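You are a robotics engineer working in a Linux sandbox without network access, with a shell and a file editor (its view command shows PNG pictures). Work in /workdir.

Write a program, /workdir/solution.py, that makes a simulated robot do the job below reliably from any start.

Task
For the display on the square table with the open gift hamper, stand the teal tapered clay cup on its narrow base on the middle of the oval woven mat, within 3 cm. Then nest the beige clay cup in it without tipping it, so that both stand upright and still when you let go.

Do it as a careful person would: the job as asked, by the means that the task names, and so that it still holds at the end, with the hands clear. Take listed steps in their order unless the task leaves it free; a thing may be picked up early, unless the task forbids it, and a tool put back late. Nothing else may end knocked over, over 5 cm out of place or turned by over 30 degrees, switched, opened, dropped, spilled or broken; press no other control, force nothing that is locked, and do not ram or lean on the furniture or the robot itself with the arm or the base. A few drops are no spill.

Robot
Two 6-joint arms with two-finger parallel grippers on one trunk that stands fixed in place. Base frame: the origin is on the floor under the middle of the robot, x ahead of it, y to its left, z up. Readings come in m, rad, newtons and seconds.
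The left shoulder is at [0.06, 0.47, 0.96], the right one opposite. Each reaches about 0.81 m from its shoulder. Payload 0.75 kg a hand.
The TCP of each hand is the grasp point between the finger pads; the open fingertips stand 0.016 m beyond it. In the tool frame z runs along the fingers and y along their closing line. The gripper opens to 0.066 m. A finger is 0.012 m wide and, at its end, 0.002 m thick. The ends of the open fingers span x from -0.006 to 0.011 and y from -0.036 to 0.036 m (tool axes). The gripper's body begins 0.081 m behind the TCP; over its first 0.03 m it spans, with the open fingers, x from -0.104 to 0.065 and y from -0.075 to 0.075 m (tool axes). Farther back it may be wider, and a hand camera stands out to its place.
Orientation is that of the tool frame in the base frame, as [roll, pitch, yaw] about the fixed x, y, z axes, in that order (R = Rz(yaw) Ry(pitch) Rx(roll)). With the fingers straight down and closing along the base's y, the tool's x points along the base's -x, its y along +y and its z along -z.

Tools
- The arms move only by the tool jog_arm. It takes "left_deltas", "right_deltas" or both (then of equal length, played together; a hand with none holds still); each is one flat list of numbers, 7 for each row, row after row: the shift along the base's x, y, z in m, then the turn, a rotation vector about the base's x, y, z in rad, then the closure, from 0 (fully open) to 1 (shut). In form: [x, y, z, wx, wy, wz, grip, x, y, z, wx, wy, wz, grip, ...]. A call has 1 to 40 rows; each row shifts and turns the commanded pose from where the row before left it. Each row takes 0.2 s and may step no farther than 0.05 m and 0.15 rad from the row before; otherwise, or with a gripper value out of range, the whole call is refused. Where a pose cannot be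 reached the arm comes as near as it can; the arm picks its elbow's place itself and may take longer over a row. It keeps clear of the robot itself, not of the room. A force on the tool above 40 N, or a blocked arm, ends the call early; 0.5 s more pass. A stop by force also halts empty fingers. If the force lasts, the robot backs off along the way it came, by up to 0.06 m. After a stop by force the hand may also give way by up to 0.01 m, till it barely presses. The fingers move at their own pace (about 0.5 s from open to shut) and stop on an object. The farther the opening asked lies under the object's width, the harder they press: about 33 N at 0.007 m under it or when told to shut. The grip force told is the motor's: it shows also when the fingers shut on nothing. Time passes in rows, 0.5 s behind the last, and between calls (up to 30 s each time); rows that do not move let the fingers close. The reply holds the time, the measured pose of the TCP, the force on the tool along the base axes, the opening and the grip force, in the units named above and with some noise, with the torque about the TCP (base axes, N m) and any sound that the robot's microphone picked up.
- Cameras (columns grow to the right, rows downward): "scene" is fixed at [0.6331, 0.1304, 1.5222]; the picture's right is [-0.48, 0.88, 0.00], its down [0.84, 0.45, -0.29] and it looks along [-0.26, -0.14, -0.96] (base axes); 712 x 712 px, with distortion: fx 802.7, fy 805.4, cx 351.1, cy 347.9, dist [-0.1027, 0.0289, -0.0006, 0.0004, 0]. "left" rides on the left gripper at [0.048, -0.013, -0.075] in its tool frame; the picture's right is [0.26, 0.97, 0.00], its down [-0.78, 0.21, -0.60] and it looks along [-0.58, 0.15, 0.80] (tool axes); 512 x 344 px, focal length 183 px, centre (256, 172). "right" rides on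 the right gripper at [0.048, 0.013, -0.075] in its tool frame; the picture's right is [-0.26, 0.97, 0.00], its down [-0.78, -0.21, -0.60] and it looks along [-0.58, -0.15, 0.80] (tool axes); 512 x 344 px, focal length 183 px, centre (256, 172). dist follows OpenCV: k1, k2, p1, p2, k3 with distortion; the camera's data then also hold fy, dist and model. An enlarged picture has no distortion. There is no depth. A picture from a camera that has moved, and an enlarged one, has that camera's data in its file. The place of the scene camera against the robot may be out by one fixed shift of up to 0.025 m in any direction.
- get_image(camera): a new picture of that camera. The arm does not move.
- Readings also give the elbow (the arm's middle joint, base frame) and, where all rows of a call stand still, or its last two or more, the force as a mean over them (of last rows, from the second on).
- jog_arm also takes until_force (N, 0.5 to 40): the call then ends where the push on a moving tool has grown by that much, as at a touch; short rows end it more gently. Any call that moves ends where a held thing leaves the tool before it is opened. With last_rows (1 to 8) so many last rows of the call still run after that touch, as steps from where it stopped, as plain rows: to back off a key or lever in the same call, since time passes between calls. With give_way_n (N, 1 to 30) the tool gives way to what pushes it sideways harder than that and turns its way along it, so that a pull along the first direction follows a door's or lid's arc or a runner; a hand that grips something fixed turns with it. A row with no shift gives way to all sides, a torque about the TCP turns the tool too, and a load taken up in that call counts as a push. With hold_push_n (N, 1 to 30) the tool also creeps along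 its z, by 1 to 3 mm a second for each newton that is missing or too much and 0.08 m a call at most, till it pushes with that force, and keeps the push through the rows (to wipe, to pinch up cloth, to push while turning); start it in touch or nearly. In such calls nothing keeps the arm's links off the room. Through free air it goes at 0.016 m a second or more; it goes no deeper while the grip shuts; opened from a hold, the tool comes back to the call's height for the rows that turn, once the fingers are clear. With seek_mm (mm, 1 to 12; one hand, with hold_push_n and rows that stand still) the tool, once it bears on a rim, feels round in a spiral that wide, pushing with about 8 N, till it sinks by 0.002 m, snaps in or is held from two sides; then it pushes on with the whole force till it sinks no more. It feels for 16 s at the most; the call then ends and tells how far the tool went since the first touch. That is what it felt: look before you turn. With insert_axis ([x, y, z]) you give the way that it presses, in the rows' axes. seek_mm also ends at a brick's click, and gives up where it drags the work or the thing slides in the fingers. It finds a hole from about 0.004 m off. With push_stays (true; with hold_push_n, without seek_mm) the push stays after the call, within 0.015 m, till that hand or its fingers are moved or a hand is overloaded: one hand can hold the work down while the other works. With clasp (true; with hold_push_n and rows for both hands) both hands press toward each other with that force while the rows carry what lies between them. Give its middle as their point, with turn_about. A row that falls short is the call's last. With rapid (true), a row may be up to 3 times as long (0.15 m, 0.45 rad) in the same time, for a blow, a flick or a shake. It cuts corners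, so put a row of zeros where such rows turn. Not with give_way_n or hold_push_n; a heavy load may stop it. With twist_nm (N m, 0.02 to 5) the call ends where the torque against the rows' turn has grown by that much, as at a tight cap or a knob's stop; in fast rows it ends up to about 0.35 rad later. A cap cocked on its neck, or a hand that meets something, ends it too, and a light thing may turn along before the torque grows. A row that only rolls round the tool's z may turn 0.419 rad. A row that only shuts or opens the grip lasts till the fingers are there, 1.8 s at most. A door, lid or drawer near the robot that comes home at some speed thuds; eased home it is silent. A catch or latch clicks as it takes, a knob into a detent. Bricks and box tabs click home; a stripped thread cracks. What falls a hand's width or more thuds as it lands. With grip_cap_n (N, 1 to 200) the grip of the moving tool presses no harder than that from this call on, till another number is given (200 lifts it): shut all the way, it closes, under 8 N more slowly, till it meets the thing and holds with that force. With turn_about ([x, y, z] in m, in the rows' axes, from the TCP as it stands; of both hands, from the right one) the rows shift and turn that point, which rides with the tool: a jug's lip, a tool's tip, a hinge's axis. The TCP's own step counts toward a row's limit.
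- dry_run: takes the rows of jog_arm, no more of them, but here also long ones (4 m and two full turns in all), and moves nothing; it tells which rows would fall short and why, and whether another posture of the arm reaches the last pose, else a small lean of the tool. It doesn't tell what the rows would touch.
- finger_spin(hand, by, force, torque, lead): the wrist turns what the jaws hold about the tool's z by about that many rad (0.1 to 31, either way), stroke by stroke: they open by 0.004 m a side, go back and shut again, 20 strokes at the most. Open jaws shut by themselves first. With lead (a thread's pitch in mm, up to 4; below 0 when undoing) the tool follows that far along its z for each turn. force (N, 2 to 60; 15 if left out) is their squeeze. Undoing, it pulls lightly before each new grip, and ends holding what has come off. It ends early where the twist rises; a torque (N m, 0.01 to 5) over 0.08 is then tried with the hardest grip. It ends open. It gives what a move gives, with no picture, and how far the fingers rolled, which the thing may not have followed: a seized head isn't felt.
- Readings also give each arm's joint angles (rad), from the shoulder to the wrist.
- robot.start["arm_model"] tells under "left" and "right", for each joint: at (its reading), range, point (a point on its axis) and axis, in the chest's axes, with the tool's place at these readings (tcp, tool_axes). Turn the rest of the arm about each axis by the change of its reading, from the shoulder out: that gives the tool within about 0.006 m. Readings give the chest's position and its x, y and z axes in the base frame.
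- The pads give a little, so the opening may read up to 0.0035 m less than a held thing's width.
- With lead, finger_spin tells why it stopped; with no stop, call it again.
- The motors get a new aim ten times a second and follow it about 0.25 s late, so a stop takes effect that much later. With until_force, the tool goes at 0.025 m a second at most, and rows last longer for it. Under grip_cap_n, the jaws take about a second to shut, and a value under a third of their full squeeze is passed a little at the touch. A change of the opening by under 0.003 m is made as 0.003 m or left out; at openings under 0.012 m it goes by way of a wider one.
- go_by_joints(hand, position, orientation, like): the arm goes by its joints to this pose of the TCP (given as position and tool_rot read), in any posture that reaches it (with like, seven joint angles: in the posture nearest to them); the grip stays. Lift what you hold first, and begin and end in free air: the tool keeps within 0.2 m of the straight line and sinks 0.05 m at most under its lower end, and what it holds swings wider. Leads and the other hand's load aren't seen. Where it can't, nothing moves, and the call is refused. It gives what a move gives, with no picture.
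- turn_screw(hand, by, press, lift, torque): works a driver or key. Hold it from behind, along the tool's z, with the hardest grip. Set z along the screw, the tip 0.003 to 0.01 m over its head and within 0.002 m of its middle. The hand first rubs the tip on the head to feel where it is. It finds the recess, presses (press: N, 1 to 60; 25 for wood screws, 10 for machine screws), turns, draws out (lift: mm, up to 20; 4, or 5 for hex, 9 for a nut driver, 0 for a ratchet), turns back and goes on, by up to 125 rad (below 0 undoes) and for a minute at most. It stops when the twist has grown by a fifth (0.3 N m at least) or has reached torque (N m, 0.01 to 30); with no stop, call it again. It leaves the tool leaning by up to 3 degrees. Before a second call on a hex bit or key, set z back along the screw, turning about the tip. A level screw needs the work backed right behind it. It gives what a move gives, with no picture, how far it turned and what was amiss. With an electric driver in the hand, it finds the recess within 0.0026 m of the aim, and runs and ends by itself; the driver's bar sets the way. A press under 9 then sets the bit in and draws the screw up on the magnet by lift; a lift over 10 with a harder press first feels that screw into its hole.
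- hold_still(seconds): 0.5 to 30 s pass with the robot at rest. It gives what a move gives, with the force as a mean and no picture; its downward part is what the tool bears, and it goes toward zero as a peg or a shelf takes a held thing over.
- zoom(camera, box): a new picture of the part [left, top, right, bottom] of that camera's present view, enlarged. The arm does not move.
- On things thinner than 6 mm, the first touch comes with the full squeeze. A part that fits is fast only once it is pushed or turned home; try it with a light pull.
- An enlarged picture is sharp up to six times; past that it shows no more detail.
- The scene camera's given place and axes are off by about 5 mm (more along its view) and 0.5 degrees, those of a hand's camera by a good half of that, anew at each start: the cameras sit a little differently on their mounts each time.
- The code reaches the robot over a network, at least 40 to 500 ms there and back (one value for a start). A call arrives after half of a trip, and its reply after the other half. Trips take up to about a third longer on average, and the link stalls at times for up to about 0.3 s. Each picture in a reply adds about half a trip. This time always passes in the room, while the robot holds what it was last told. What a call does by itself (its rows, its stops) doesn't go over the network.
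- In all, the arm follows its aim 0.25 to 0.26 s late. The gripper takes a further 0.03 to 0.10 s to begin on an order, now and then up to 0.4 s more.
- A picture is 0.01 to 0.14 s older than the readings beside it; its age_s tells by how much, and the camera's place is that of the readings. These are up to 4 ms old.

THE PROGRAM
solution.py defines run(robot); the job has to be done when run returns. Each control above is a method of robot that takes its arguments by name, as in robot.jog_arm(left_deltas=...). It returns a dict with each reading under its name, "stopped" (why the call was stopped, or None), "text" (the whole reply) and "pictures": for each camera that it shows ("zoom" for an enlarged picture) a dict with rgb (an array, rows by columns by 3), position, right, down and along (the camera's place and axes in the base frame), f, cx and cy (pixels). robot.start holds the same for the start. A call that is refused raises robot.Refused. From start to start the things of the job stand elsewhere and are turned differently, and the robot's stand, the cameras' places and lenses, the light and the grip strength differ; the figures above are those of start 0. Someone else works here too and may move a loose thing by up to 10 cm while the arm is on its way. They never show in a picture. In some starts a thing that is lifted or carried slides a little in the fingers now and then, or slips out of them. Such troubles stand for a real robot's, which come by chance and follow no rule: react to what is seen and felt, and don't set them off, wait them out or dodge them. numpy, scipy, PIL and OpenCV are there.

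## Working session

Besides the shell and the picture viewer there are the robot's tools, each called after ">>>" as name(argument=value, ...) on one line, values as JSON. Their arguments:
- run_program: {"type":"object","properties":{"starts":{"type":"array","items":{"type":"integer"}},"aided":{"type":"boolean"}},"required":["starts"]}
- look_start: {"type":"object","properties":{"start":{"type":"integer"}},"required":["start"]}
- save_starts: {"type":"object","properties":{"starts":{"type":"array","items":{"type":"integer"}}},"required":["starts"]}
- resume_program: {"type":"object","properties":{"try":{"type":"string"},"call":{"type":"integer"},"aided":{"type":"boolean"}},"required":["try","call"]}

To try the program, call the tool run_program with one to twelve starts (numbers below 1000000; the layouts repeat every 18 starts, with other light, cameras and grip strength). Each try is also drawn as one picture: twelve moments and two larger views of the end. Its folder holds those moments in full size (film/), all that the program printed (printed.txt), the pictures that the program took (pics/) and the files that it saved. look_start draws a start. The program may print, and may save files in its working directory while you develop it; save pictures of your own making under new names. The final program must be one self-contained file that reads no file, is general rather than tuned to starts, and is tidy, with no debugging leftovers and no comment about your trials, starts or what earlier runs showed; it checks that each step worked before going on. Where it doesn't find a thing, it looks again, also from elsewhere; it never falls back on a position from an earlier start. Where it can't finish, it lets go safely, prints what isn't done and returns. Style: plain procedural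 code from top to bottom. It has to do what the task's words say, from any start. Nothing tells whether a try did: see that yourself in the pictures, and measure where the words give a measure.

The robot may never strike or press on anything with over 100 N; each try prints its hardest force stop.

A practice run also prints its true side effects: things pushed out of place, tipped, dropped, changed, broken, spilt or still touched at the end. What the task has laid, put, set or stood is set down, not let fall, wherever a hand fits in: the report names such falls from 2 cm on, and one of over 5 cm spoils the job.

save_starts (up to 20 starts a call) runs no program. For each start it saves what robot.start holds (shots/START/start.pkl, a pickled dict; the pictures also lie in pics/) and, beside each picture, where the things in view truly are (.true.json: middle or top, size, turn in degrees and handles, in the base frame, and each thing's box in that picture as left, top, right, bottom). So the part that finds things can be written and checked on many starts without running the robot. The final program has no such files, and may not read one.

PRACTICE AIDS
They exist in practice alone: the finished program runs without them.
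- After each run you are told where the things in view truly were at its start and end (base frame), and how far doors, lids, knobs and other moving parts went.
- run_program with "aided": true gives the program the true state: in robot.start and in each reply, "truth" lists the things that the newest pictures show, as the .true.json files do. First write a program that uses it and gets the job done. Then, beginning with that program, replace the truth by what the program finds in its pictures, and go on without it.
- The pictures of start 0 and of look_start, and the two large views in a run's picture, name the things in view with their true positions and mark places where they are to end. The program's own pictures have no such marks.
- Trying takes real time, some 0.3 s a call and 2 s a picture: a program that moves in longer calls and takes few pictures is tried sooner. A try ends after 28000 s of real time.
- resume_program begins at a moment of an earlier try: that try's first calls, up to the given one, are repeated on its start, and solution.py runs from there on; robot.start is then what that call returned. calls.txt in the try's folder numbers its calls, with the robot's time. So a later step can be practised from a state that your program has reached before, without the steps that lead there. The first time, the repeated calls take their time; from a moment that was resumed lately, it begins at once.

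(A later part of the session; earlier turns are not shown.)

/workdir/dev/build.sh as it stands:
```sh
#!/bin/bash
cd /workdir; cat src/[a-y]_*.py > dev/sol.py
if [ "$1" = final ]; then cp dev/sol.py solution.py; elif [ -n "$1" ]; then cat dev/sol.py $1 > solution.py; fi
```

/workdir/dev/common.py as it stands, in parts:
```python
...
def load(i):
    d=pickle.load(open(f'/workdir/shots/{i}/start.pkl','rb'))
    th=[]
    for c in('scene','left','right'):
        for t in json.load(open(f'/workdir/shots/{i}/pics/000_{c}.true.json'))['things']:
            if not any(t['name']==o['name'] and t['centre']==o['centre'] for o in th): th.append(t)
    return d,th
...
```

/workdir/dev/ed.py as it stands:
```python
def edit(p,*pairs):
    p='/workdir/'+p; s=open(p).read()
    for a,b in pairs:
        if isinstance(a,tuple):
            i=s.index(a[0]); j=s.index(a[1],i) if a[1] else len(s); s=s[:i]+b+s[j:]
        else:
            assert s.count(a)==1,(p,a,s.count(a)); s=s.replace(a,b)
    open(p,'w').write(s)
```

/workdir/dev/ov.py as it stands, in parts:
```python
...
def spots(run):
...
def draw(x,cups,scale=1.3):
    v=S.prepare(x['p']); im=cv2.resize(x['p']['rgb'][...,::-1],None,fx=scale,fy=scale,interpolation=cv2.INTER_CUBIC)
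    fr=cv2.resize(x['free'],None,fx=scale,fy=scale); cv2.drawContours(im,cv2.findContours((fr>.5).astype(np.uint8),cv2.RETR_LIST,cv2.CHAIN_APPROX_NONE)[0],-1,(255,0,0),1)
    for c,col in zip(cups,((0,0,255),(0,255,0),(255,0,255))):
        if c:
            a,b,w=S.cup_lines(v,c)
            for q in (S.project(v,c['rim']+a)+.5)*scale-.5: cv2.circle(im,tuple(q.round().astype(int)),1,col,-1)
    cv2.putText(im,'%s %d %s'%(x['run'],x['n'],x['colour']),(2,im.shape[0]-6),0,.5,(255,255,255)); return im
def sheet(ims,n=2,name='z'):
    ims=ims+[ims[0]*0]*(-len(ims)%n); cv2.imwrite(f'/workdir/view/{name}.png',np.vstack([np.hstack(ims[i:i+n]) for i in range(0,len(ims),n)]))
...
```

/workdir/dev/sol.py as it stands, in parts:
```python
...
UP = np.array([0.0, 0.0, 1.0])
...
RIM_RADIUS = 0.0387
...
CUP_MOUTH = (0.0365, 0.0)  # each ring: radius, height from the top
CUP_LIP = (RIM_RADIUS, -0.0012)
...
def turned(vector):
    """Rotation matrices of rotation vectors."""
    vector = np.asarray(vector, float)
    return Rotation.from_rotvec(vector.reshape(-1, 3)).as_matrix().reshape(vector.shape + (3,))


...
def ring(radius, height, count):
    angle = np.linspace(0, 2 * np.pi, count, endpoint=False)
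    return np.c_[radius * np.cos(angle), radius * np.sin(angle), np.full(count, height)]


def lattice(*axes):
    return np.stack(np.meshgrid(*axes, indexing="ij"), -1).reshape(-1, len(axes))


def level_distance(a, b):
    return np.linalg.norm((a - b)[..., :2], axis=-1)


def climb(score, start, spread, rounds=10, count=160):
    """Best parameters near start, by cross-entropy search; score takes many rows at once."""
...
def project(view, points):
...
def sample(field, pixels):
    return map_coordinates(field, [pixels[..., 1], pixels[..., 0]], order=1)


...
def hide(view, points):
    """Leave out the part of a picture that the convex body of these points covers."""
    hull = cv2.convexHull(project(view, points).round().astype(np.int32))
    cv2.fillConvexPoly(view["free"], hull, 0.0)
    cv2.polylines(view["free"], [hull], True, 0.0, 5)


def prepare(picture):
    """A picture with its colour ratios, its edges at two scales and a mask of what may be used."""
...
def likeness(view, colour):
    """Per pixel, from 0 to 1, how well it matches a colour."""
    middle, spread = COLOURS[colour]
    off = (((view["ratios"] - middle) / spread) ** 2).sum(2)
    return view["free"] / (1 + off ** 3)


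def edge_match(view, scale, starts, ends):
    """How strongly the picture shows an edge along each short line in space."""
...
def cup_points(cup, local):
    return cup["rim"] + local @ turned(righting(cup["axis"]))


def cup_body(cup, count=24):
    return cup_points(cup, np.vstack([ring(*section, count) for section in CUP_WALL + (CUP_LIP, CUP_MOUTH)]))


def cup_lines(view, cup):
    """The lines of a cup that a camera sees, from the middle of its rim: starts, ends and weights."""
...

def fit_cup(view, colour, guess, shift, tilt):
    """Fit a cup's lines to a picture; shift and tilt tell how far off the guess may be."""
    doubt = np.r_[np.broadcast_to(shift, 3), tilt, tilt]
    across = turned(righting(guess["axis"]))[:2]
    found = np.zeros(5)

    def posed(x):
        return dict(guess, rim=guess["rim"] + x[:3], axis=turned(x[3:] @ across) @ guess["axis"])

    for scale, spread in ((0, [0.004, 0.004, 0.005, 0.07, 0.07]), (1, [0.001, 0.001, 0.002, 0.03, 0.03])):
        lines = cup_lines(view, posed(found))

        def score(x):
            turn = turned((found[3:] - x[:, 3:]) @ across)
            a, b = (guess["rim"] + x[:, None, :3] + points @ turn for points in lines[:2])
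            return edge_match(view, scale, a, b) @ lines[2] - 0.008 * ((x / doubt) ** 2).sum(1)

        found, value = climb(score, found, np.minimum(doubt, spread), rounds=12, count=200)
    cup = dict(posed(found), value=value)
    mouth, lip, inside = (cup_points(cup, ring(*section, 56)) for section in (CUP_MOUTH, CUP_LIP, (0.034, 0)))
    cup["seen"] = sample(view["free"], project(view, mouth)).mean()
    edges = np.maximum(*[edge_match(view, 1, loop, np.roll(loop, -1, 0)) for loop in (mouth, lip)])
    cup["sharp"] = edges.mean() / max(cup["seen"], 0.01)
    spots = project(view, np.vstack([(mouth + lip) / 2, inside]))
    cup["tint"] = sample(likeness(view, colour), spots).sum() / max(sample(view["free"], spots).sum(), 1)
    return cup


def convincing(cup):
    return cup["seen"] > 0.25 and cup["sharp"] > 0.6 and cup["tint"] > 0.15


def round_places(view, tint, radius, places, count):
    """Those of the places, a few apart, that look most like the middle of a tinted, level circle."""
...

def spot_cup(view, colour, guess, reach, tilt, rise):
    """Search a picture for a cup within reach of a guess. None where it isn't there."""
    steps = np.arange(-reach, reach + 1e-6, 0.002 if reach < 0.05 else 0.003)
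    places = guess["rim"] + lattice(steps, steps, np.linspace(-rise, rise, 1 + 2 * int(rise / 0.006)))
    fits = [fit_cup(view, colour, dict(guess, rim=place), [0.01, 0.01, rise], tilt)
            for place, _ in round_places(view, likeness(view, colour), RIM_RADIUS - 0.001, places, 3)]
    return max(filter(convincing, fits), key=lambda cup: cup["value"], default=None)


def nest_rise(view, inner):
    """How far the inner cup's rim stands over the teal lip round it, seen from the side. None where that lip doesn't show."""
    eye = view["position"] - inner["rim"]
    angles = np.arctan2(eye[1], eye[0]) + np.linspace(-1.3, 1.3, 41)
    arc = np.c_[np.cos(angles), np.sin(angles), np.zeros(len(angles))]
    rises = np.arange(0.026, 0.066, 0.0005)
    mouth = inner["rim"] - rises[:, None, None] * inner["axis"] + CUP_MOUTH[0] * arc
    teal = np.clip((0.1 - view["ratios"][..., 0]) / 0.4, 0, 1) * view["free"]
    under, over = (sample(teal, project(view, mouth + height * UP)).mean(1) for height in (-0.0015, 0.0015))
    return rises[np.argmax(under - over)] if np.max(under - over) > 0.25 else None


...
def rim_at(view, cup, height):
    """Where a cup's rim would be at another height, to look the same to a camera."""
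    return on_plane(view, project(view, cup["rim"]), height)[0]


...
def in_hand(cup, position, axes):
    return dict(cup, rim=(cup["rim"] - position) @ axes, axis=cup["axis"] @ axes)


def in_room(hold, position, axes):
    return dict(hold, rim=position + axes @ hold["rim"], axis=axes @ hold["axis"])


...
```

```bash
cd /workdir/dev && python - <<'E'
from ov import *
L=pickle.load(open('/workdir/runs/013_start8/log.pkl','rb'))
for n,name,k,r in L:
    if name=='get_image' and n in(4,9):
        print(n,k,[q for q in r.keys()],{c:list(p.keys()) for c,p in r['pictures'].items()}); print(r['text'][:600]); print(r['truth'][:2])
print(L[0][3]['truth'][:2])
E
cat ../runs/013_start8/pics/009_left.json | head -50 | tr -d '\n ' | cut -c1-900
```

```text
9 {'camera': 'left'} ['stopped', 'text', 'taken', 'truth', 'pictures'] {'left': ['position', 'right', 'down', 'along', 'f', 'cx', 'cy', 'age_s', 'rgb']}
taken
[{'name': 'clay cup', 'centre': [0.597, 0.167, 0.661], 'size': [0.078, 0.074, 0.082], 'yaw': -135.0, 'tilt': 0, 'foot_top_z': [0.62, 0.702]}, {'name': 'oval woven mat', 'centre': [0.453, -0.003, 0.623], 'size': [0.308, 0.176, 0.006], 'yaw': -135.0, 'tilt': 0, 'foot_top_z': [0.62, 0.626]}]
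[{'name': 'clay cup', 'centre': [0.597, 0.167, 0.661], 'size': [0.078, 0.074, 0.082], 'yaw': -135.0, 'tilt': 0, 'foot_top_z': [0.62, 0.702]}, {'name': 'oval woven mat', 'centre': [0.453, -0.003, 0.623], 'size': [0.308, 0.176, 0.006], 'yaw': -135.0, 'tilt': 0, 'foot_top_z': [0.62, 0.626]}]
{"position":[0.5134,0.2338,1.0177],"right":[0.8593,0.5089,-0.0507],"down":[0.2523,-0.3355,0.9076],"along":[0.4449,-0.7927,-0.4167],"f":183.2,"cx":256.0,"cy":172.0,"age_s":0.042}
```

```bash
cd /workdir/dev && python - <<'E'
from ov import *
import glob,os
tot=0
for run in sorted(os.path.basename(p) for p in glob.glob('/workdir/runs/01[23]*')):
    try: X=spots(run)
    except Exception as e: print(run,'ERR',e); continue
    tot+=len(X); o=[]
    for x in X:
        c=x['cup']
        if c is None: o.append('%d:%s none'%(x['n'],x['colour'][0])); continue
        d=1000*(c['rim']-x['guess']['rim']); t=np.degrees(np.arccos(np.clip(c['axis']@x['guess']['axis'],-1,1)))
        if np.linalg.norm(d)>7 or t>5: o.append('%d:%s%s %.0f/%.0f°'%(x['n'],x['colour'][0],{0.018:'H',0.009:'d',0.007:'d',0.008:'h',0.02:'U'}.get(x['a'][0],'?'),np.linalg.norm(d),t))
    print(run,len(X),', '.join(o))
print(tot)
E
```

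```text
012_start2 48 5:t? 34/2°, 10:tH 10/1°, 45:b? 24/1°, 45:t? 64/2°, 51:tH 8/0°, 83:b? 18/1°, 83:t? 52/5°, 99:b? 13/2°, 99:t? 52/5°, 107:b none, 115:b? 8/2°, 115:t? 55/2°, 127:b none, 134:b? 11/1°, 134:t? 47/5°, 140:b none, 147:b? 11/2°, 147:t? 55/1°, 159:b none, 166:b? 17/1°, 166:t? 55/1°, 177:b none, 184:b? 9/1°, 184:t? 52/2°, 190:b none, 197:b? 8/1°, 197:t? 47/5°, 206:b? 7/2°, 206:t? 44/5°, 210:t? 64/4°, 214:b? 9/2°, 214:t? 43/5°, 218:b? 7/2°, 218:t? 68/3°
012_start4 21 86:b? 8/4°, 102:b? 15/3°
012_start5 29 9:tH 13/1°
012_start7 97 13:td 30/1°, 62:bH 10/0°, 74:bh 8/3°, 80:bh 9/6°, 83:bh 9/7°, 106:bh 14/3°, 118:b? 12/4°, 130:bH 8/1°, 132:bd 14/0°, 139:bd 8/1°, 155:bH 10/0°, 192:b? 10/3°, 207:b? 9/4°, 224:b? 7/3°, 253:bH 8/0°, 342:bd 11/0°, 354:bh 7/6°, 363:b? 16/6°, 372:bh 6/6°, 379:b? 9/2°, 411:b? 12/4°, 526:bH 12/0°, 539:bh 10/3°, 550:tU 9/0°
013_start10 18 
013_start11 18 66:bh 4/5°, 80:tU 7/1°
013_start2 55 12:tH 12/1°, 15:td 15/1°, 27:tH 13/1°, 86:bh 12/8°, 87:bh 3/5°, 90:bh 8/5°, 90:tU 59/0°, 95:bh 9/4°, 129:td 9/1°, 191:tU 25/0°, 245:bh 13/3°, 255:tU 17/1°
013_start7 70 61:bh 12/3°, 64:bh 12/11°, 67:bh 12/5°, 70:tU 40/0°, 75:bh 8/4°, 88:bh 9/4°, 118:bh 8/4°, 163:bd 13/0°, 184:bH 10/0°, 198:bh 6/10°, 222:bH 20/0°, 240:bd 8/1°, 251:bh 7/2°, 277:tH 13/1°, 280:td 21/1°, 291:tH 8/1°, 336:bh 11/2°, 343:bh 11/7°, 347:tU 36/0°, 352:bh 11/4°
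013_start8 26 21:th 2/5°, 49:bH 11/0°, 61:bh 9/3°, 72:tU 9/0°, 104:bH 8/1°
013_start9 18 23:th 14/1°, 59:bh 11/9°, 70:tU 8/1°
400
```

```bash
cd /workdir/dev && python - <<'E'
from ov import *
sel=[('013_start2',12,'teal'),('013_start2',15,'teal'),('013_start2',86,'beige'),('013_start2',90,'teal'),('013_start2',191,'teal'),('013_start2',245,'beige')]
ims=[]
for run,n,col in sel:
    x=[x for x in spots(run) if x['n']==n and x['colour']==col][0]
    ims.append(draw(x,[x['cup'],x['guess']],1.4))
sheet(ims,2)
E
```

```text
(no output)
```

View /workdir/view/z.png

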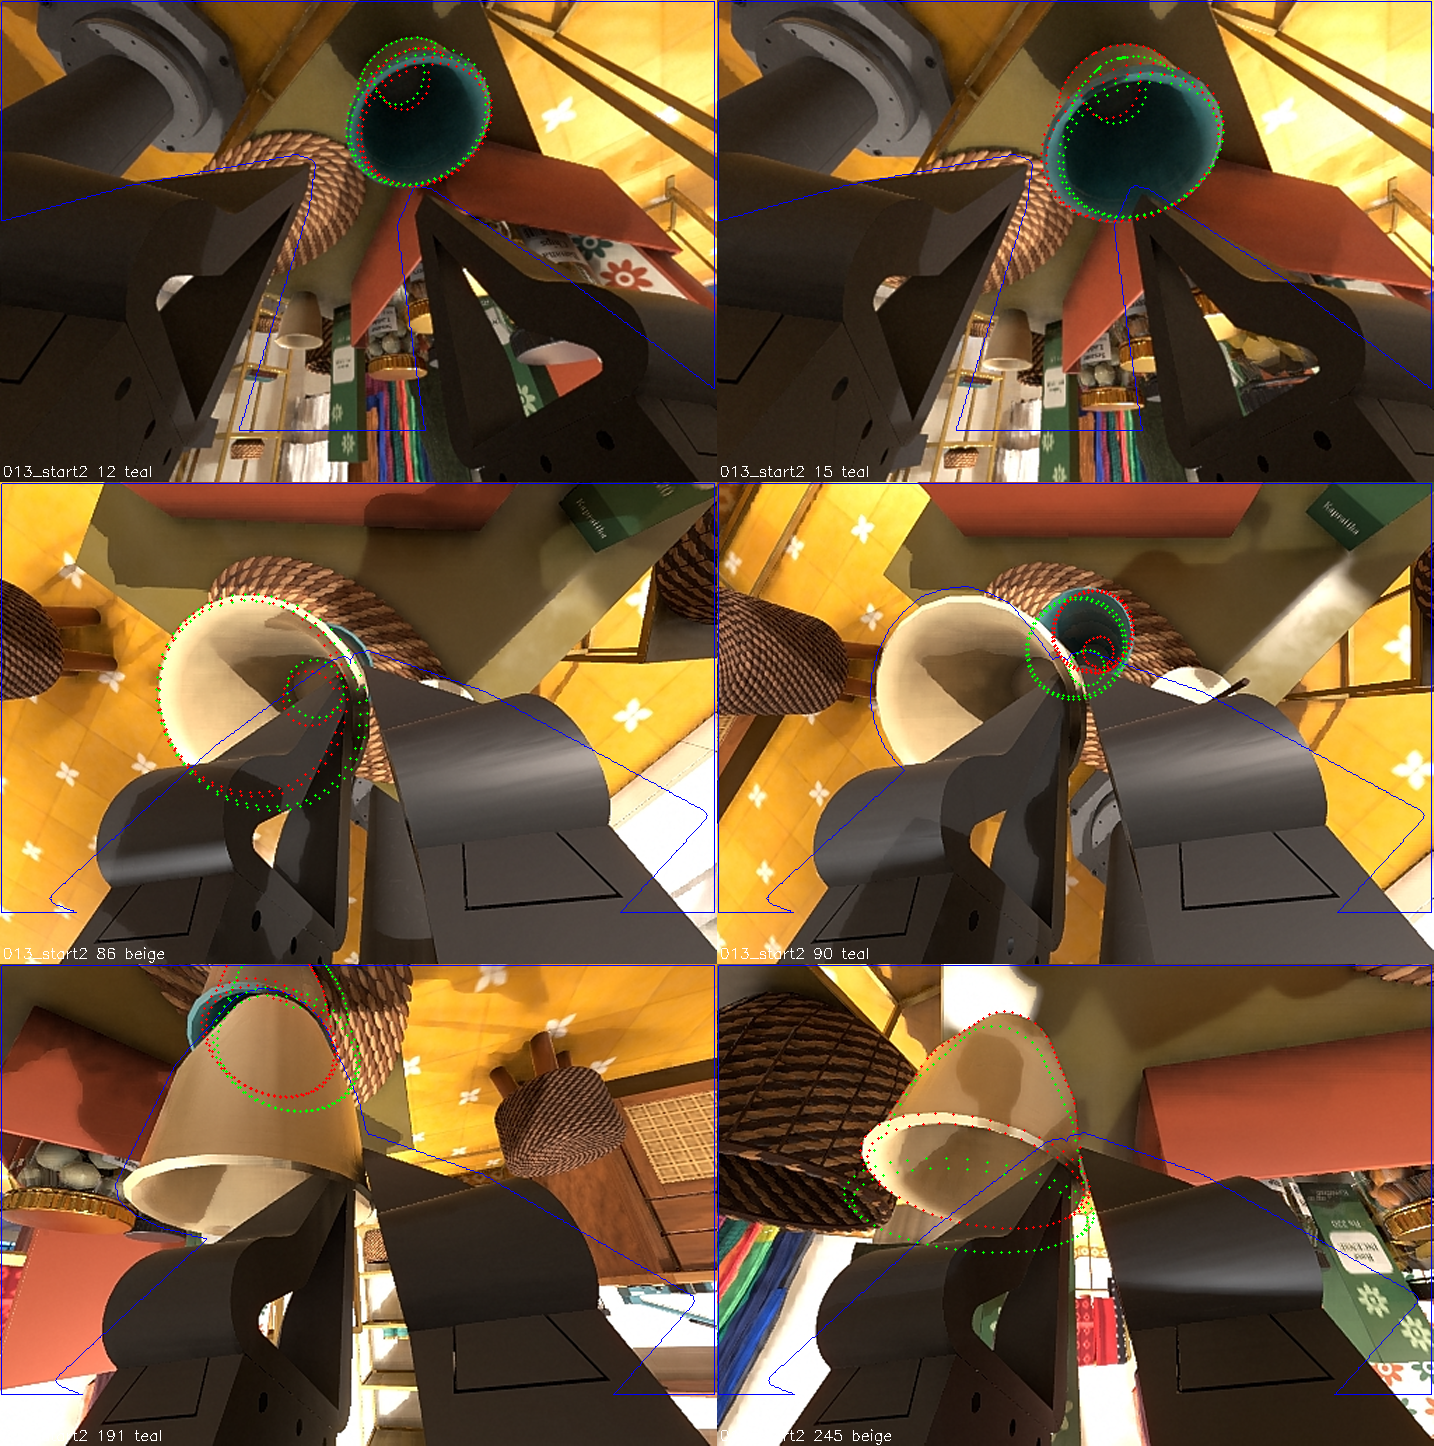

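```bash
cd /workdir && cp -r src src_013 && cp dev/sol.py dev/sol_old.py && python - <<'E'
import sys; sys.path.insert(0,'dev')
from ed import edit
edit('src/b_see.py',
(('def fit_cup(','def convincing'),'''def fit_cup(view, tint, guess, doubt, heading, start):
    """Fit a cup's lines and its tinted lip to a picture, from a start for its rim.

    doubt tells how far off the guess may be: along axes turned by the heading, and in tilt about the level two.
    """
    axes = turned(heading * UP).T
    found = np.r_[axes @ (start - guess["rim"]), 0, 0]

    def posed(x):
        return dict(guess, rim=guess["rim"] + x[:3] @ axes, axis=turned(x[3:] @ axes[:2]) @ guess["axis"])

    for scale, spread in ((0, [0.004, 0.004, 0.005, 0.07, 0.07]), (1, [0.001, 0.001, 0.002, 0.03, 0.03])):
        cup = posed(found)
        starts, ends, weights = cup_lines(view, cup)
        loops = [cup_points(cup, ring(RIM_RADIUS + off, 0, 40)) - cup["rim"] for off in (-0.0015, 0.0025)]

        def score(x):
            turn = turned((found[3:] - x[:, 3:]) @ axes[:2])
            a, b, on, off = (guess["rim"] + x[:, None, :3] @ axes + points @ turn for points in (starts, ends, *loops))
            on, off = project(view, on), project(view, off)
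            contrast = ((sample(tint, on) - sample(tint, off)) * sample(view["free"], off)).mean(1)
            stray = (x / doubt) ** 2
            return edge_match(view, scale, a, b) @ weights + CONTRAST * contrast - 0.008 * (stray + stray ** 2).sum(1)

        found, value = climb(score, found, np.minimum(doubt, spread), rounds=12, count=200)
    cup = dict(posed(found), value=value)
    mouth, lip, inside = (cup_points(cup, ring(*section, 56)) for section in (CUP_MOUTH, CUP_LIP, (0.034, 0)))
    cup["seen"] = sample(view["free"], project(view, mouth)).mean()
    edges = np.maximum(*[edge_match(view, 1, loop, np.roll(loop, -1, 0)) for loop in (mouth, lip)])
    cup["sharp"] = edges.mean() / max(cup["seen"], 0.01)
    spots = project(view, np.vstack([(mouth + lip) / 2, inside]))
    cup["tint"] = sample(tint, spots).sum() / max(sample(view["free"], spots).sum(), 1)
    return cup


'''),
(('def spot_cup(','def nest_rise'),'''def spot_cup(view, colour, guess, doubt, heading=0.0):
    """Search a picture for a cup near a guess. None where it isn't there."""
    tint, doubt = likeness(view, colour), np.array(doubt)
    steps = lattice(*[np.linspace(-1.5 * d, 1.5 * d, 1 + 2 * int(1.5 * d / step)) for d, step in zip(doubt, (0.002, 0.002, 0.005))])
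    places = round_places(view, tint, RIM_RADIUS - 0.001, guess["rim"] + steps @ turned(heading * UP).T, 3)
    fits = [fit_cup(view, tint, guess, doubt, heading, start) for start in [guess["rim"]] + [place for place, _ in places]]
    return max(filter(convincing, fits), key=lambda cup: cup["value"], default=None)


CONTRAST = 0.5


'''))
E
bash dev/build.sh; cat > dev/t_fit2.py <<'E'
from ov import *
import glob,os
from multiprocessing import Pool
np.set_printoptions(suppress=True,precision=1,linewidth=200)
HOLD=[0.003,0.002,0.008,0.035,0.06]
def view_of(x):
    v=S.prepare(x['p']); v['free']=x['free']; return v
def cups(x):
    return [t for t in x['truth'] if t['name']=='clay cup']
def one(arg):
    run,C=arg; S.CONTRAST=C
    X=spots(run); out=dict(down=[],under=[],hold=[]); seq=[]; hold=None; dz=0; last=None
    for i,x in enumerate(X):
        k=x['a'][0]; pose=x['look']['pose']
        if k in(0.018,0.009,0.007) and len(x['a'])==3:
            if k==0.018: seq=[]
            hold=None
            g=x['guess'] if k==0.018 or not seq or seq[-1][1] is None else dict(seq[-1][1],axis=S.UP)
            c=S.spot_cup(view_of(x),x['colour'],g,[.01,.01,.01,.012,.012] if k==0.018 else [.006,.006,.007,.012,.012])
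            seq.append((x,c))
            if len(seq)==4 and c and x['cup']:
                dz=c['rim'][2]-0.701
                out['down'].append((run,x['n'],x['colour'],[None if q is None else 1000*(q['rim']-c['rim']) for _,q in seq[:3]],[1000*(y['cup']['rim']-x['cup']['rim']) for y,_ in seq[:3]]))
        elif k==0.008:
            g=x['guess'] if hold is None else S.in_room(hold,*pose)
            y=pose[1][:,1]; h=np.arctan2(y[1],y[0])-np.pi/2
            c=S.spot_cup(view_of(x),x['colour'],g,HOLD,h)
            hold=S.in_hand(c or g,*pose); last=(x,c or g)
            T=min(cups(x),key=lambda t:np.linalg.norm(np.array(t['centre'])-(g['rim']-0.04*g['axis'])),default=None)
            ang=lambda c:np.nan if c is None else np.degrees(np.arccos(min(c['axis'][2],1)))
            out['hold'].append((run,x['n'],x['colour'],None if c is None else S.turned(h*S.UP).T@(1000*(c['rim']-g['rim'])),ang(c),ang(x['cup']),T and T['tilt']))
        elif k==0.02 and x['colour']=='teal' and last and last[0]['n']==x['n']:
            v=S.prepare(x['p']); v['free']=last[0]['free'].copy(); S.hide(v,S.cup_body(last[1]))
            g=dict(x['guess'],rim=x['guess']['rim']+dz*S.UP)
            c=S.spot_cup(v,'teal',g,[.009,.009,.004,.012,.012])
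            T=sorted(cups(x),key=lambda t:t['centre'][2])
            if len(T)==2:
                true=np.array(T[1]['centre'])-T[0]['centre']; mid=lambda c:c['rim']-0.0405*c['axis']
                out['under'].append((run,x['n'],None if c is None else 1000*(mid(last[1])-mid(c)-true),None if x['cup'] is None else 1000*(mid(last[0]['cup'])-mid(x['cup'])-true),1000*(mid(last[1])-mid(g)-true),c and round(c['seen'],2)))
    return out
if __name__=='__main__':
    runs=sorted(os.path.basename(p) for p in glob.glob('/workdir/runs/013*'))+['012_start7']
    for C in map(float,sys.argv[1:]):
        O=Pool(2).map(one,[(r,C) for r in runs],1)
        print('==== contrast',C)
        D=[d for o in O for d in o['down']]
        for j,name in((3,'new'),(4,'old')):
            E=np.array([[np.nan if e is None else np.linalg.norm(e) for e in d[j]] for d in D]); print('down',name,'median',np.nanmedian(E,0),'p90',np.nanpercentile(E,90,axis=0),'max',np.nanmax(E,0),'none',np.isnan(E).sum())
        for u in [d for o in O for d in o['under']]: print('under',*u)
        H=[d for o in O for d in o['hold']]
        E=np.array([[h[4]-h[6],h[5]-h[6]] for h in H if h[6] is not None]); print('hold tilt err rms new/old',np.sqrt(np.nanmean(E**2,0)),'max',np.nanmax(abs(E),0),'none',np.isnan(E).sum(0))
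        for h in H:
            if h[3] is None or np.linalg.norm(h[3])>6 or (h[6] is not None and abs(h[4]-h[6])>3.5): print('   hold',*[round(q,1) if isinstance(q,float) else q for q in h])
E
cd dev && time python t_fit2.py 0 0.5
```

```text
==== contrast 0.0
down new median [3.8 1.9 0.9] p90 [11.   3.7  2.4] max [15.  11.3  8.1] none 0
down old median [3.1 2.2 1.1] p90 [7.  5.7 2.2] max [15.3  9.4  8.3] none 0
under 013_start10 75 [-1.3 -0.2  1. ] [-1.3 -0.2  0.9] [-1.2  1.7  1.3] 0.66
under 013_start11 80 [-1.1 -1.1 -0.9] [-0.8 -0.9 -1.6] [-3.4 -0.2  2.8] 0.61
under 013_start2 90 [ 0.6  1.4 -2.7] [-21.   19.4  37.7] [ 5.9 -4.2 -2.3] 0.5
under 013_start2 191 None [-10.   -4.6  16.5] [  3.1 -11.7  -6.7] None
under 013_start2 255 [-0.7 -0.6 -1.8] [-6.5 -6.  14.1] [-0.5 -1.7 -3.9] 0.56
under 013_start7 70 [-0.7  3.3 -2.4] [-18.5  16.7  25.2] [-4.9 -1.6 -2.7] 0.55
under 013_start7 128 [-5.5 -2.3 -0.2] [-6.5 -4.9  8.8] [-7.  -3.4  1.5] 0.52
under 013_start7 347 [-1.1 -3.5  3.6] [-11.5   7.6  24.5] [3.  4.2 3.6] 0.48
under 013_start8 72 [-0.4  0.3  0.3] [-0.4  0.3  0.2] [1.2 1.3 1.7] 0.59
under 013_start9 70 [-1.4  0.1 -1.6] [-1.1  0.1 -1.8] [-4.8 -1.5 -1.5] 0.7
under 012_start7 83 [ 1.2  1.1 -0.7] [1.5 0.3 1.8] [-1.1  3.3 -2.3] 0.53
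under 012_start7 550 [-0.7 -0.8  0.2] [-0.8 -0.7  0. ] [0.9 2.4 1.6] 0.65
hold tilt err rms new/old [1.5 4.6] max [ 6.9 18.1] none [1 0]
   hold 013_start2 80 beige [-5.1  1.8  3.4] 1.5 3.2 3
   hold 013_start2 95 beige [-0.1 -1.4  8.1] 16.0 4.5 20
   hold 013_start2 245 beige [ -0.3  -0.6 -12.7] 2.2 2.4 4
   hold 013_start7 61 beige [-4.5  0.1 -5. ] 3.6 2.6 2
   hold 013_start7 198 beige [1.3 0.7 8.5] 3.1 11.6 10
   hold 013_start7 200 beige [ 1.3 -1.3  0.1] 6.5 0.5 2
   hold 013_start8 61 beige None nan 3.3 3
   hold 013_start8 68 beige [-4.3  0.2  1.4] 3.7 0.9 0
   hold 013_start9 23 teal [  2.1   1.6 -13.4] 1.7 1.6 3
   hold 013_start9 59 beige [-2.3  0.4 -9.4] 3.7 7.9 9
   hold 013_start9 66 beige [ 0.3 -0.5 -6. ] 4.1 4.7 4
   hold 012_start7 106 beige [ 0.4  1.2 -6. ] 2.3 3.3 3
   hold 012_start7 354 beige [-1.3  2.   5.6] 5.1 6.6 5
   hold 012_start7 372 beige [-1.5  1.5 -4.3] 2.1 6.2 8
   hold 012_start7 542 beige [-5.1  2.5 -2.3] 2.2 1.2 1
==== contrast 0.5
down new median [4.3 2.8 1.5] p90 [8.  7.3 4.1] max [11.8  8.9  7.3] none 0
down old median [3.1 2.2 1.1] p90 [7.  5.7 2.2] max [15.3  9.4  8.3] none 0
under 013_start10 75 [-1.3 -0.7  3. ] [-1.3 -0.2  0.9] [-1.3  1.6  1.3] 0.66
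under 013_start11 80 [-1.2 -1.1 -0.8] [-0.8 -0.9 -1.6] [-3.3 -0.2  2.4] 0.61
under 013_start2 90 [-1.  -1.2  2.3] [-21.   19.4  37.7] [ 5.  -6.9  1.5] 0.52
under 013_start2 191 None [-10.   -4.6  16.5] [  3.1 -11.7  -6.5] None
under 013_start2 255 [-0.7 -0.7 -1.9] [-6.5 -6.  14.1] [-0.5 -1.7 -4.2] 0.56
under 013_start7 70 [-0.9  2.4  0.4] [-18.5  16.7  25.2] [-4.7 -2.2 -2.5] 0.55
under 013_start7 128 [-5.5 -2.3  0.4] [-6.5 -4.9  8.8] [-7.1 -3.4  0.9] 0.52
under 013_start7 347 [-1.  -3.   5.7] [-11.5   7.6  24.5] [3.2 4.9 2.9] 0.48
under 013_start8 72 [-0.3 -0.3  1.9] [-0.4  0.3  0.2] [1.3 1.4 1.2] 0.59
under 013_start9 70 [-1.8 -0.5  0.4] [-1.1  0.1 -1.8] [-4.7 -1.5 -1.5] 0.7
under 012_start7 83 [0.  0.5 0.4] [1.5 0.3 1.8] [-1.   3.4 -2.8] 0.55
under 012_start7 550 [-0.6 -1.3  3.5] [-0.8 -0.7  0. ] [0.8 2.4 1.4] 0.66
hold tilt err rms new/old [1.6 4.6] max [ 6.8 18.1] none [1 0]
   hold 013_start2 82 beige [-0.6 -0.5 -0.9] 5.3 2.8 1
   hold 013_start2 87 beige [-0.1 -0.   0.6] 7.8 14.1 4
   hold 013_start2 90 beige [-0.1 -0.5 -0.4] 17.8 4.7 14
   hold 013_start2 95 beige None nan 4.5 20
   hold 013_start2 245 beige [ -0.4  -0.7 -12.7] 2.3 2.4 4
   hold 013_start7 61 beige [-5.2  0.1 -5. ] 3.2 2.6 2
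   hold 013_start7 198 beige [1.4 0.6 8.5] 3.2 11.6 10
   hold 013_start7 200 beige [ 1.2 -1.2  0.1] 6.5 0.5 2
   hold 013_start7 336 beige [-5.9 -1.  -3.2] 3.5 1.7 2
   hold 013_start8 61 beige [-5.4  1.9  3.9] 3.5 3.3 3
   hold 013_start9 23 teal [  2.1   1.6 -13.4] 1.7 1.6 3
   hold 013_start9 59 beige [-2.2  0.3 -9.6] 3.6 7.9 9
   hold 013_start9 66 beige [ 0.4 -0.7 -6.3] 4.2 4.7 4
   hold 012_start7 372 beige [ 1.   1.1 -3.3] 1.4 6.2 8
   hold 012_start7 539 beige [-2.8  1.3  5.4] 1.9 3.1 3
real	4m23.423s
user	6m47.958s
sys	0m1.439s
```

```bash
cd /workdir && python - <<'E'
import sys; sys.path.insert(0,'dev')
from ed import edit
edit('src/b_see.py',
(('def fit_cup(','def convincing'),'''def fit_cup(view, tint, guess, doubt, heading, start):
    """Fit a cup's lines to a picture, from a start for its rim.

    doubt tells how far off the guess may be: along axes turned by the heading, and in tilt about the level two.
    """
    axes = turned(heading * UP).T
    found = np.r_[axes @ (start - guess["rim"]), 0, 0]

    def posed(x):
        return dict(guess, rim=guess["rim"] + x[:3] @ axes, axis=turned(x[3:] @ axes[:2]) @ guess["axis"])

    for scale, spread in ((0, [0.004, 0.004, 0.005, 0.07, 0.07]), (1, [0.001, 0.001, 0.002, 0.03, 0.03])):
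        starts, ends, weights = cup_lines(view, posed(found))

        def score(x):
            turn = turned((found[3:] - x[:, 3:]) @ axes[:2])
            a, b = (guess["rim"] + x[:, None, :3] @ axes + points @ turn for points in (starts, ends))
            stray = (x / doubt) ** 2
            return edge_match(view, scale, a, b) @ weights - 0.008 * (stray + stray ** 2).sum(1)

        found, value = climb(score, found, np.minimum(doubt, spread), rounds=12, count=200)
    cup = dict(posed(found), value=value)
    mouth, lip, inside = (cup_points(cup, ring(*section, 56)) for section in (CUP_MOUTH, CUP_LIP, (0.034, 0)))
    cup["seen"] = sample(view["free"], project(view, mouth)).mean()
    edges = np.maximum(*[edge_match(view, 1, loop, np.roll(loop, -1, 0)) for loop in (mouth, lip)])
    cup["sharp"] = edges.mean() / max(cup["seen"], 0.01)
    spots = project(view, np.vstack([(mouth + lip) / 2, inside]))
    cup["tint"] = sample(tint, spots).sum() / max(sample(view["free"], spots).sum(), 1)
    return cup


'''),
('''CONTRAST = 0.5


''',''))
E
bash dev/build.sh; cat > dev/t_fit3.py <<'E'
from ov import *
import glob,os
from multiprocessing import Pool
np.set_printoptions(suppress=True,precision=2,linewidth=200)
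def one(run):
    rng=np.random.default_rng(1); out=[]
    X=[x for x in spots(run) if x['a'][0] in(0.009,0.007) and x['cup']]
    for x in X[::2]:
        v=S.prepare(x['p']); v['free']=x['free']; ref=dict(x['cup'],axis=S.UP)
        for d in(0,0.012,0.025,0.045):
            a=rng.uniform(0,6.3); g=dict(ref,rim=ref['rim']+d*np.array([np.cos(a),np.sin(a),0]))
            c=S.spot_cup(v,x['colour'],g,[.015,.015,.007,.012,.012])
            out.append((run,x['n'],x['colour'],d,None if c is None else (1000*np.linalg.norm(c['rim']-ref['rim']),1000*S.level_distance(S.rim_at(v,c,g['rim'][2]),g['rim']),c['sharp'],c['tint'],c['seen'])))
    return out
if __name__=='__main__':
    runs=sorted(os.path.basename(p) for p in glob.glob('/workdir/runs/013*'))
    O=sum(Pool(2).map(one,runs,1),[])
    good=np.array([o[4] for o in O if o[4] and o[4][0]<6]); print('good',len(good),'sharp/tint/seen min',good[:,2:].min(0),'p5',np.percentile(good[:,2:],5,axis=0))
    for d in(0,0.012,0.025,0.045): print(d,'n',sum(o[3]==d for o in O),'none',sum(o[3]==d and o[4] is None for o in O))
    for o in O:
        if o[4] and o[4][0]>=6: print(*o[:4],np.array(o[4]))
E
cd dev && time python t_fit3.py
```

```text
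good 103 sharp/tint/seen min [0.91 0.26 0.64] p5 [0.94 0.26 0.68]
0 n 34 none 0
0.012 n 34 none 0
0.025 n 34 none 0
0.045 n 34 none 18
013_start10 14 teal 0.045 [14.09 43.87  0.88  0.64  0.91]
013_start11 14 teal 0.045 [15.15 41.44  0.84  0.5   0.9 ]
013_start2 15 teal 0.045 [11.75 41.51  0.97  0.58  0.87]
013_start2 71 beige 0.045 [18.77 29.46  0.8   0.71  0.66]
013_start2 75 beige 0.045 [42.92 15.8   0.65  0.39  0.43]
013_start2 175 beige 0.045 [53.18 11.3   0.63  0.6   0.5 ]
013_start7 12 teal 0.045 [14.28 42.21  0.92  0.64  0.94]
013_start7 106 beige 0.045 [12.29 41.03  0.77  0.58  1.  ]
013_start7 187 beige 0.025 [ 6.42 23.95  1.17  0.55  0.91]
013_start7 193 beige 0.045 [22.45 41.28  0.64  0.24  0.75]
013_start7 240 beige 0.025 [ 6.22 23.11  0.93  0.67  0.8 ]
013_start7 240 beige 0.045 [ 7.25 44.97  0.86  0.67  0.82]
013_start7 280 teal 0.045 [11.58 42.85  0.93  0.76  0.86]
013_start8 11 teal 0.045 [11.48 42.53  0.93  0.55  1.  ]
013_start9 11 teal 0.045 [13.86 43.53  0.98  0.64  0.92]
real	0m42.348s
user	1m16.939s
sys	0m0.490s
```

```bash
cd /workdir/dev && python - <<'E'
from ov import *
import glob,os
np.set_printoptions(suppress=True,precision=1,linewidth=200)
for run in sorted(os.path.basename(p) for p in glob.glob('/workdir/runs/01[23]*')):
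    L=pickle.load(open(f'/workdir/runs/{run}/log.pkl','rb'))
    for n,name,k,r in L:
        if name=='rise' and len(k['truth'])==2:
            T=sorted(k['truth'],key=lambda t:t['centre'][2]); d=1000*(np.array(T[1]['centre'])-T[0]['centre']); a=k['inner']['axis']
            print(run,n,'rise',r and round(1000*r,1),'true d',d,'tilts',T[0]['tilt'],T[1]['tilt'],'dyaw',round((T[1]['yaw']-T[0]['yaw']+18)%36-18),'est lean',np.degrees(a[:2]),round(np.degrees(np.arccos(a[2])),1))
E
```

```text
013_start10 96 rise 35.5 true d [ 0. -1. 37.] tilts 0 5 dyaw 0 est lean [3.9 2.8] 4.8
013_start10 100 rise 35.5 true d [ 0. -1. 37.] tilts 0 5 dyaw 0 est lean [3.6 2.8] 4.6
013_start11 102 rise 34.5 true d [ 0.  0. 35.] tilts 0 2 dyaw 0 est lean [-0.6 -1.3] 1.5
013_start11 106 rise 34.0 true d [ 0.  0. 35.] tilts 0 2 dyaw 0 est lean [-1.1 -1.6] 1.9
013_start2 281 rise 34.5 true d [ 1.  0. 36.] tilts 0 4 dyaw 0 est lean [-2.1 -3. ] 3.7
013_start2 285 rise 34.0 true d [ 1.  0. 36.] tilts 0 4 dyaw 0 est lean [-1.9 -1.6] 2.5
013_start7 151 rise None true d [ 0.  0. 45.] tilts 0 6 dyaw -14 est lean [-4.8 -3.6] 6.0
013_start7 155 rise 43.5 true d [ 0.  0. 45.] tilts 0 6 dyaw -14 est lean [-6.  -2.7] 6.6
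013_start7 174 rise None true d [ 0.  0. 45.] tilts 0 6 dyaw -14 est lean [-4.5 -3.8] 5.9
013_start7 178 rise 43.5 true d [ 0.  0. 45.] tilts 0 6 dyaw -14 est lean [-6.2 -2.9] 6.8
013_start7 369 rise 35.5 true d [ 1.  0. 38.] tilts 0 8 dyaw 0 est lean [-7.1 -3.3] 7.9
013_start7 373 rise 35.5 true d [ 1.  0. 38.] tilts 0 8 dyaw 0 est lean [-7.7 -1.5] 7.8
013_start8 93 rise 42.5 true d [ 0.  0. 45.] tilts 0 2 dyaw -12 est lean [1.6 1.1] 2.0
013_start8 97 rise 43.0 true d [ 0.  0. 45.] tilts 0 2 dyaw -12 est lean [1.9 0.7] 2.1
013_start8 142 rise 36.5 true d [ 0. -1. 38.] tilts 0 8 dyaw 0 est lean [-4.5  6.5] 7.9
013_start8 146 rise 36.5 true d [ 0. -1. 38.] tilts 0 8 dyaw 0 est lean [-4.   5.3] 6.7
013_start9 93 rise 35.5 true d [ 0.  0. 36.] tilts 0 4 dyaw 0 est lean [-3.   2.6] 4.0
013_start9 97 rise 35.0 true d [ 0.  0. 36.] tilts 0 4 dyaw 0 est lean [-3.4  3. ] 4.5
```

```bash
cd /workdir && for r in runs/013_start*; do echo -n "$r: "; grep -o "w 0\.00[0-9]*/[0-9]*N\|w 0\.01[0-9]*/[0-9]*N" $r/log.txt | uniq | sed 's/w 0.//' | awk -F/ '{printf "%s ", $1/10}' | cut -c1-260; echo; done; sed -n 30,60p runs/013_start9/log.txt | cut -c1-220
```

```text
runs/013_start10: 6 5.7 5.7 5.7 5.7 5.7 5.2 4.9 4.9 

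runs/013_start11: 6.2 6.2 6.2 6.2 6.2 5 5 5 5 5 5 

runs/013_start2: 4.5 4.3 4.3 4.3 4.3 4.3 4.3 6.5 6.5 6.5 7.3 7 6.7 6.6 6.5 5.7 5.6 5.6 5.6 4.6 4.5 4.2 4 4.2 3.7 3.3 3.3 3.3 6.1 5.8 5.7 5.3 5.3 4.5 

runs/013_start7: 5.5 5.5 5.5 5.5 5.5 5.5 4.8 4.6 4.4 4.6 4.4 3.9 3.9 3.9 3.9 3.9 6.2 7.1 6.4 6.2 6.2 3 3 3 4.8 4.6 4.6 4.6 4.6 4.6 4.8 5.1 5.1 4.8 

runs/013_start8: 5 5 5 5 5.6 5.3 5.6 5.3 5.3 5.3 5.3 5.3 3.3 

runs/013_start9: 6.5 6.1 6.5 12.5 5.7 5.7 5.7 4.2 3.8 3.4 3 3 3 3 

    spot teal rim [0.6091 0.2222 0.7026] moved [ 0.3 -0.2 -1.2] tilt [0.6 1.1] val 0.80 seen 0.72 sharp 1.18 tint 0.35
  ** teal:l28
#16 32.1s l 1 rows d=[ 1.  0. -7.] -> [0.5946, 0.2162, 0.7025] err [ 0. -1. -0.] deg [-0. -0.  0.] F [-14.6, 6.1, 8.3] w 0.0441/0N 
#17 33.5s l 2 rows d=[0. 0. 0.] -> [0.5947, 0.2153, 0.702] err [ 0. -1. -1.] deg [ 0. -0. -0.] F [-16.6, 5.5, 7.6] w 0.0065/21N 
#18 34.6s l 2 rows d=[ 0. -0. 28.] -> [0.5918, 0.2167, 0.7082] err [ -3.   1. -22.] deg [ 1.  2. -0.] F [16.9, -5.3, -11.8] w 0.0061/21N 
#19 35.8s l 2 rows d=[ 3. -1. 22.] -> [0.5935, 0.2158, 0.7286] err [-1.  1. -1.] deg [-0.  0. -0.] F [19.0, -5.9, -11.2] w 0.0065/21N 
#20 get_image left [0.622, 0.223, 0.689] t2 y129 [0.511, -0.187, 0.661] t0 y-135
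    look turn [0.1 0.1 0. ] (195) => skew [1.4 1.2 0.4] shift [-16.  -9.  -7.]
    spot teal rim [0.6097 0.2228 0.7297] moved [1.7 0.1 0.7] tilt [ 0.9 -0.7] val 0.53 seen 0.43 sharp 1.12 tint 0.35
#21 39.1s l 8 rows d=[-74. -95.   8.] -> [0.523, 0.1231, 0.737] err [3. 3. 1.] deg [ 0. -0.  1.] F [8.1, -3.9, -9.8] w 0.0125/0N 
#22 40.0s l 1 rows d=[-3. -3. -1.] -> [0.5197, 0.1193, 0.7375] err [ 0. -1.  1.] deg [-0.  0. -0.] F [16.7, -8.0, -10.8] w 0.0057/21N 
#23 get_image left [0.551, 0.115, 0.682] t3 y113 [0.511, -0.187, 0.661] t0 y-135
    look turn [0.2 0.2 0.7] (175) => skew [1.5 1.5 1.1] shift [-16.  -9.  -7.]
    spot teal rim [0.5412 0.1154 0.724 ] moved [  2.2  -2.  -13.7] tilt [-1.6  0.2] val 0.62 seen 0.50 sharp 1.34 tint 0.40
#24 43.4s l 8 rows d=[-78. -94.  12.] -> [0.4415, 0.0262, 0.7581] err [-0.  1.  8.] deg [-0. -1.  0.] F [-8.0, 7.5, -1.0] w 0.0057/21N 
#25 44.4s l 1 rows d=[ 0. -1. -8.] -> [0.4427, 0.0233, 0.7598] err [ 1. -2. 10.] deg [-1. -1. -0.] F [-8.9, 10.5, 3.5] w 0.0057/21N 
#26 45.4s l 1 rows d=[ -1.   2. -10.] -> [0.4409, 0.0248, 0.752] err [-1. -1.  2.] deg [-0. -0. -0.] F [-14.6, 11.5, 3.9] w 0.0057/21N 
#27 get_image left [0.474, 0.018, 0.696] t1 y104 [0.511, -0.187, 0.661] t0 y-135
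    look turn [-0.1 -0.2 -0.7] (111) place [4. 2. 0.] (42) => skew [1.5 1.3 0.5] shift [-12.  -7.  -7.]
    spot teal rim [0.4666 0.0166 0.7393] moved [-0.2  0.   0.2] tilt [-0.6  0.2] val 0.56 seen 0.52 sharp 1.23 tint 0.41
#28 47.5s l 2 rows d=[ -3.  -1. -13.] -> [0.4389, 0.0242, 0.7396] err [1. 1. 0.] deg [-0.  0.  0.] F [-11.9, 11.5, 5.7] w 0.0057/22N 
#29 48.4s l 1 rows d=[-1. -1. -9.] -> [0.4379, 0.0242, 0.7302] err [-0.  1. -0.] deg [0. 0. 0.] F [-9.3, 7.8, 5.8] w 0.0057/22N 
#30 49.8s l 36 rows d=[  0.   0. -43.] -> [0.4378, 0.0239, 0.7268] err [-0. -0. 40.] deg [ 0. -0. -0.] F [-1.3, 1.9, -0.6] w 0.0057/21N stopped in row 3 (left hand): the force on the tool changed by as much as was asked;
#31 get_image left [0.47, 0.018, 0.671] t1 y105 [0.511, -0.187, 0.661] t0 y-135
    SETDOWN aim [0.4637 0.016  0.7086] high 5.4
  ** d+5
#32 51.6s l 2 rows d=[0. 0. 0.] -> [0.4383, 0.0241, 0.7271] err [1. 0. 0.] deg [-0. -0.  0.] F [0.2, 1.3, 0.5] w 0.0296/0N 
#33 53.1s l 4 rows d=[-1. -0. 50.] -> [0.438, 0.0245, 0.7637] err [  0.   1. -13.] deg [1. 1. 0.] F [10.0, -10.0, -8.3] w 0.0296/0N 
#34 54.1s l 1 rows d=[-0. -1. 13.] -> [0.4384, 0.0225, 0.7767] err [ 1. -1. -0.] deg [-0.  0.  0.] F [14.0, -13.1, -6.2] w 0.0296/0N 
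#35 55.5s l 2 rows d=[0. 0. 0.] -> [0.438, 0.0227, 0.7759] err [-0.  0. -1.] deg [ 0. -0.  0.] F [14.5, -13.7, -7.4] w 0.0437/0N 
#36 60.2s l 20 rows d=[-302.  161.  205.] -> [0.1434, 0.1842, 0.9943] err [ 7.  0. 13.] deg [ 1. -1. -1.] F [1.0, 0.5, -8.9] w 0.0437/0N 
```

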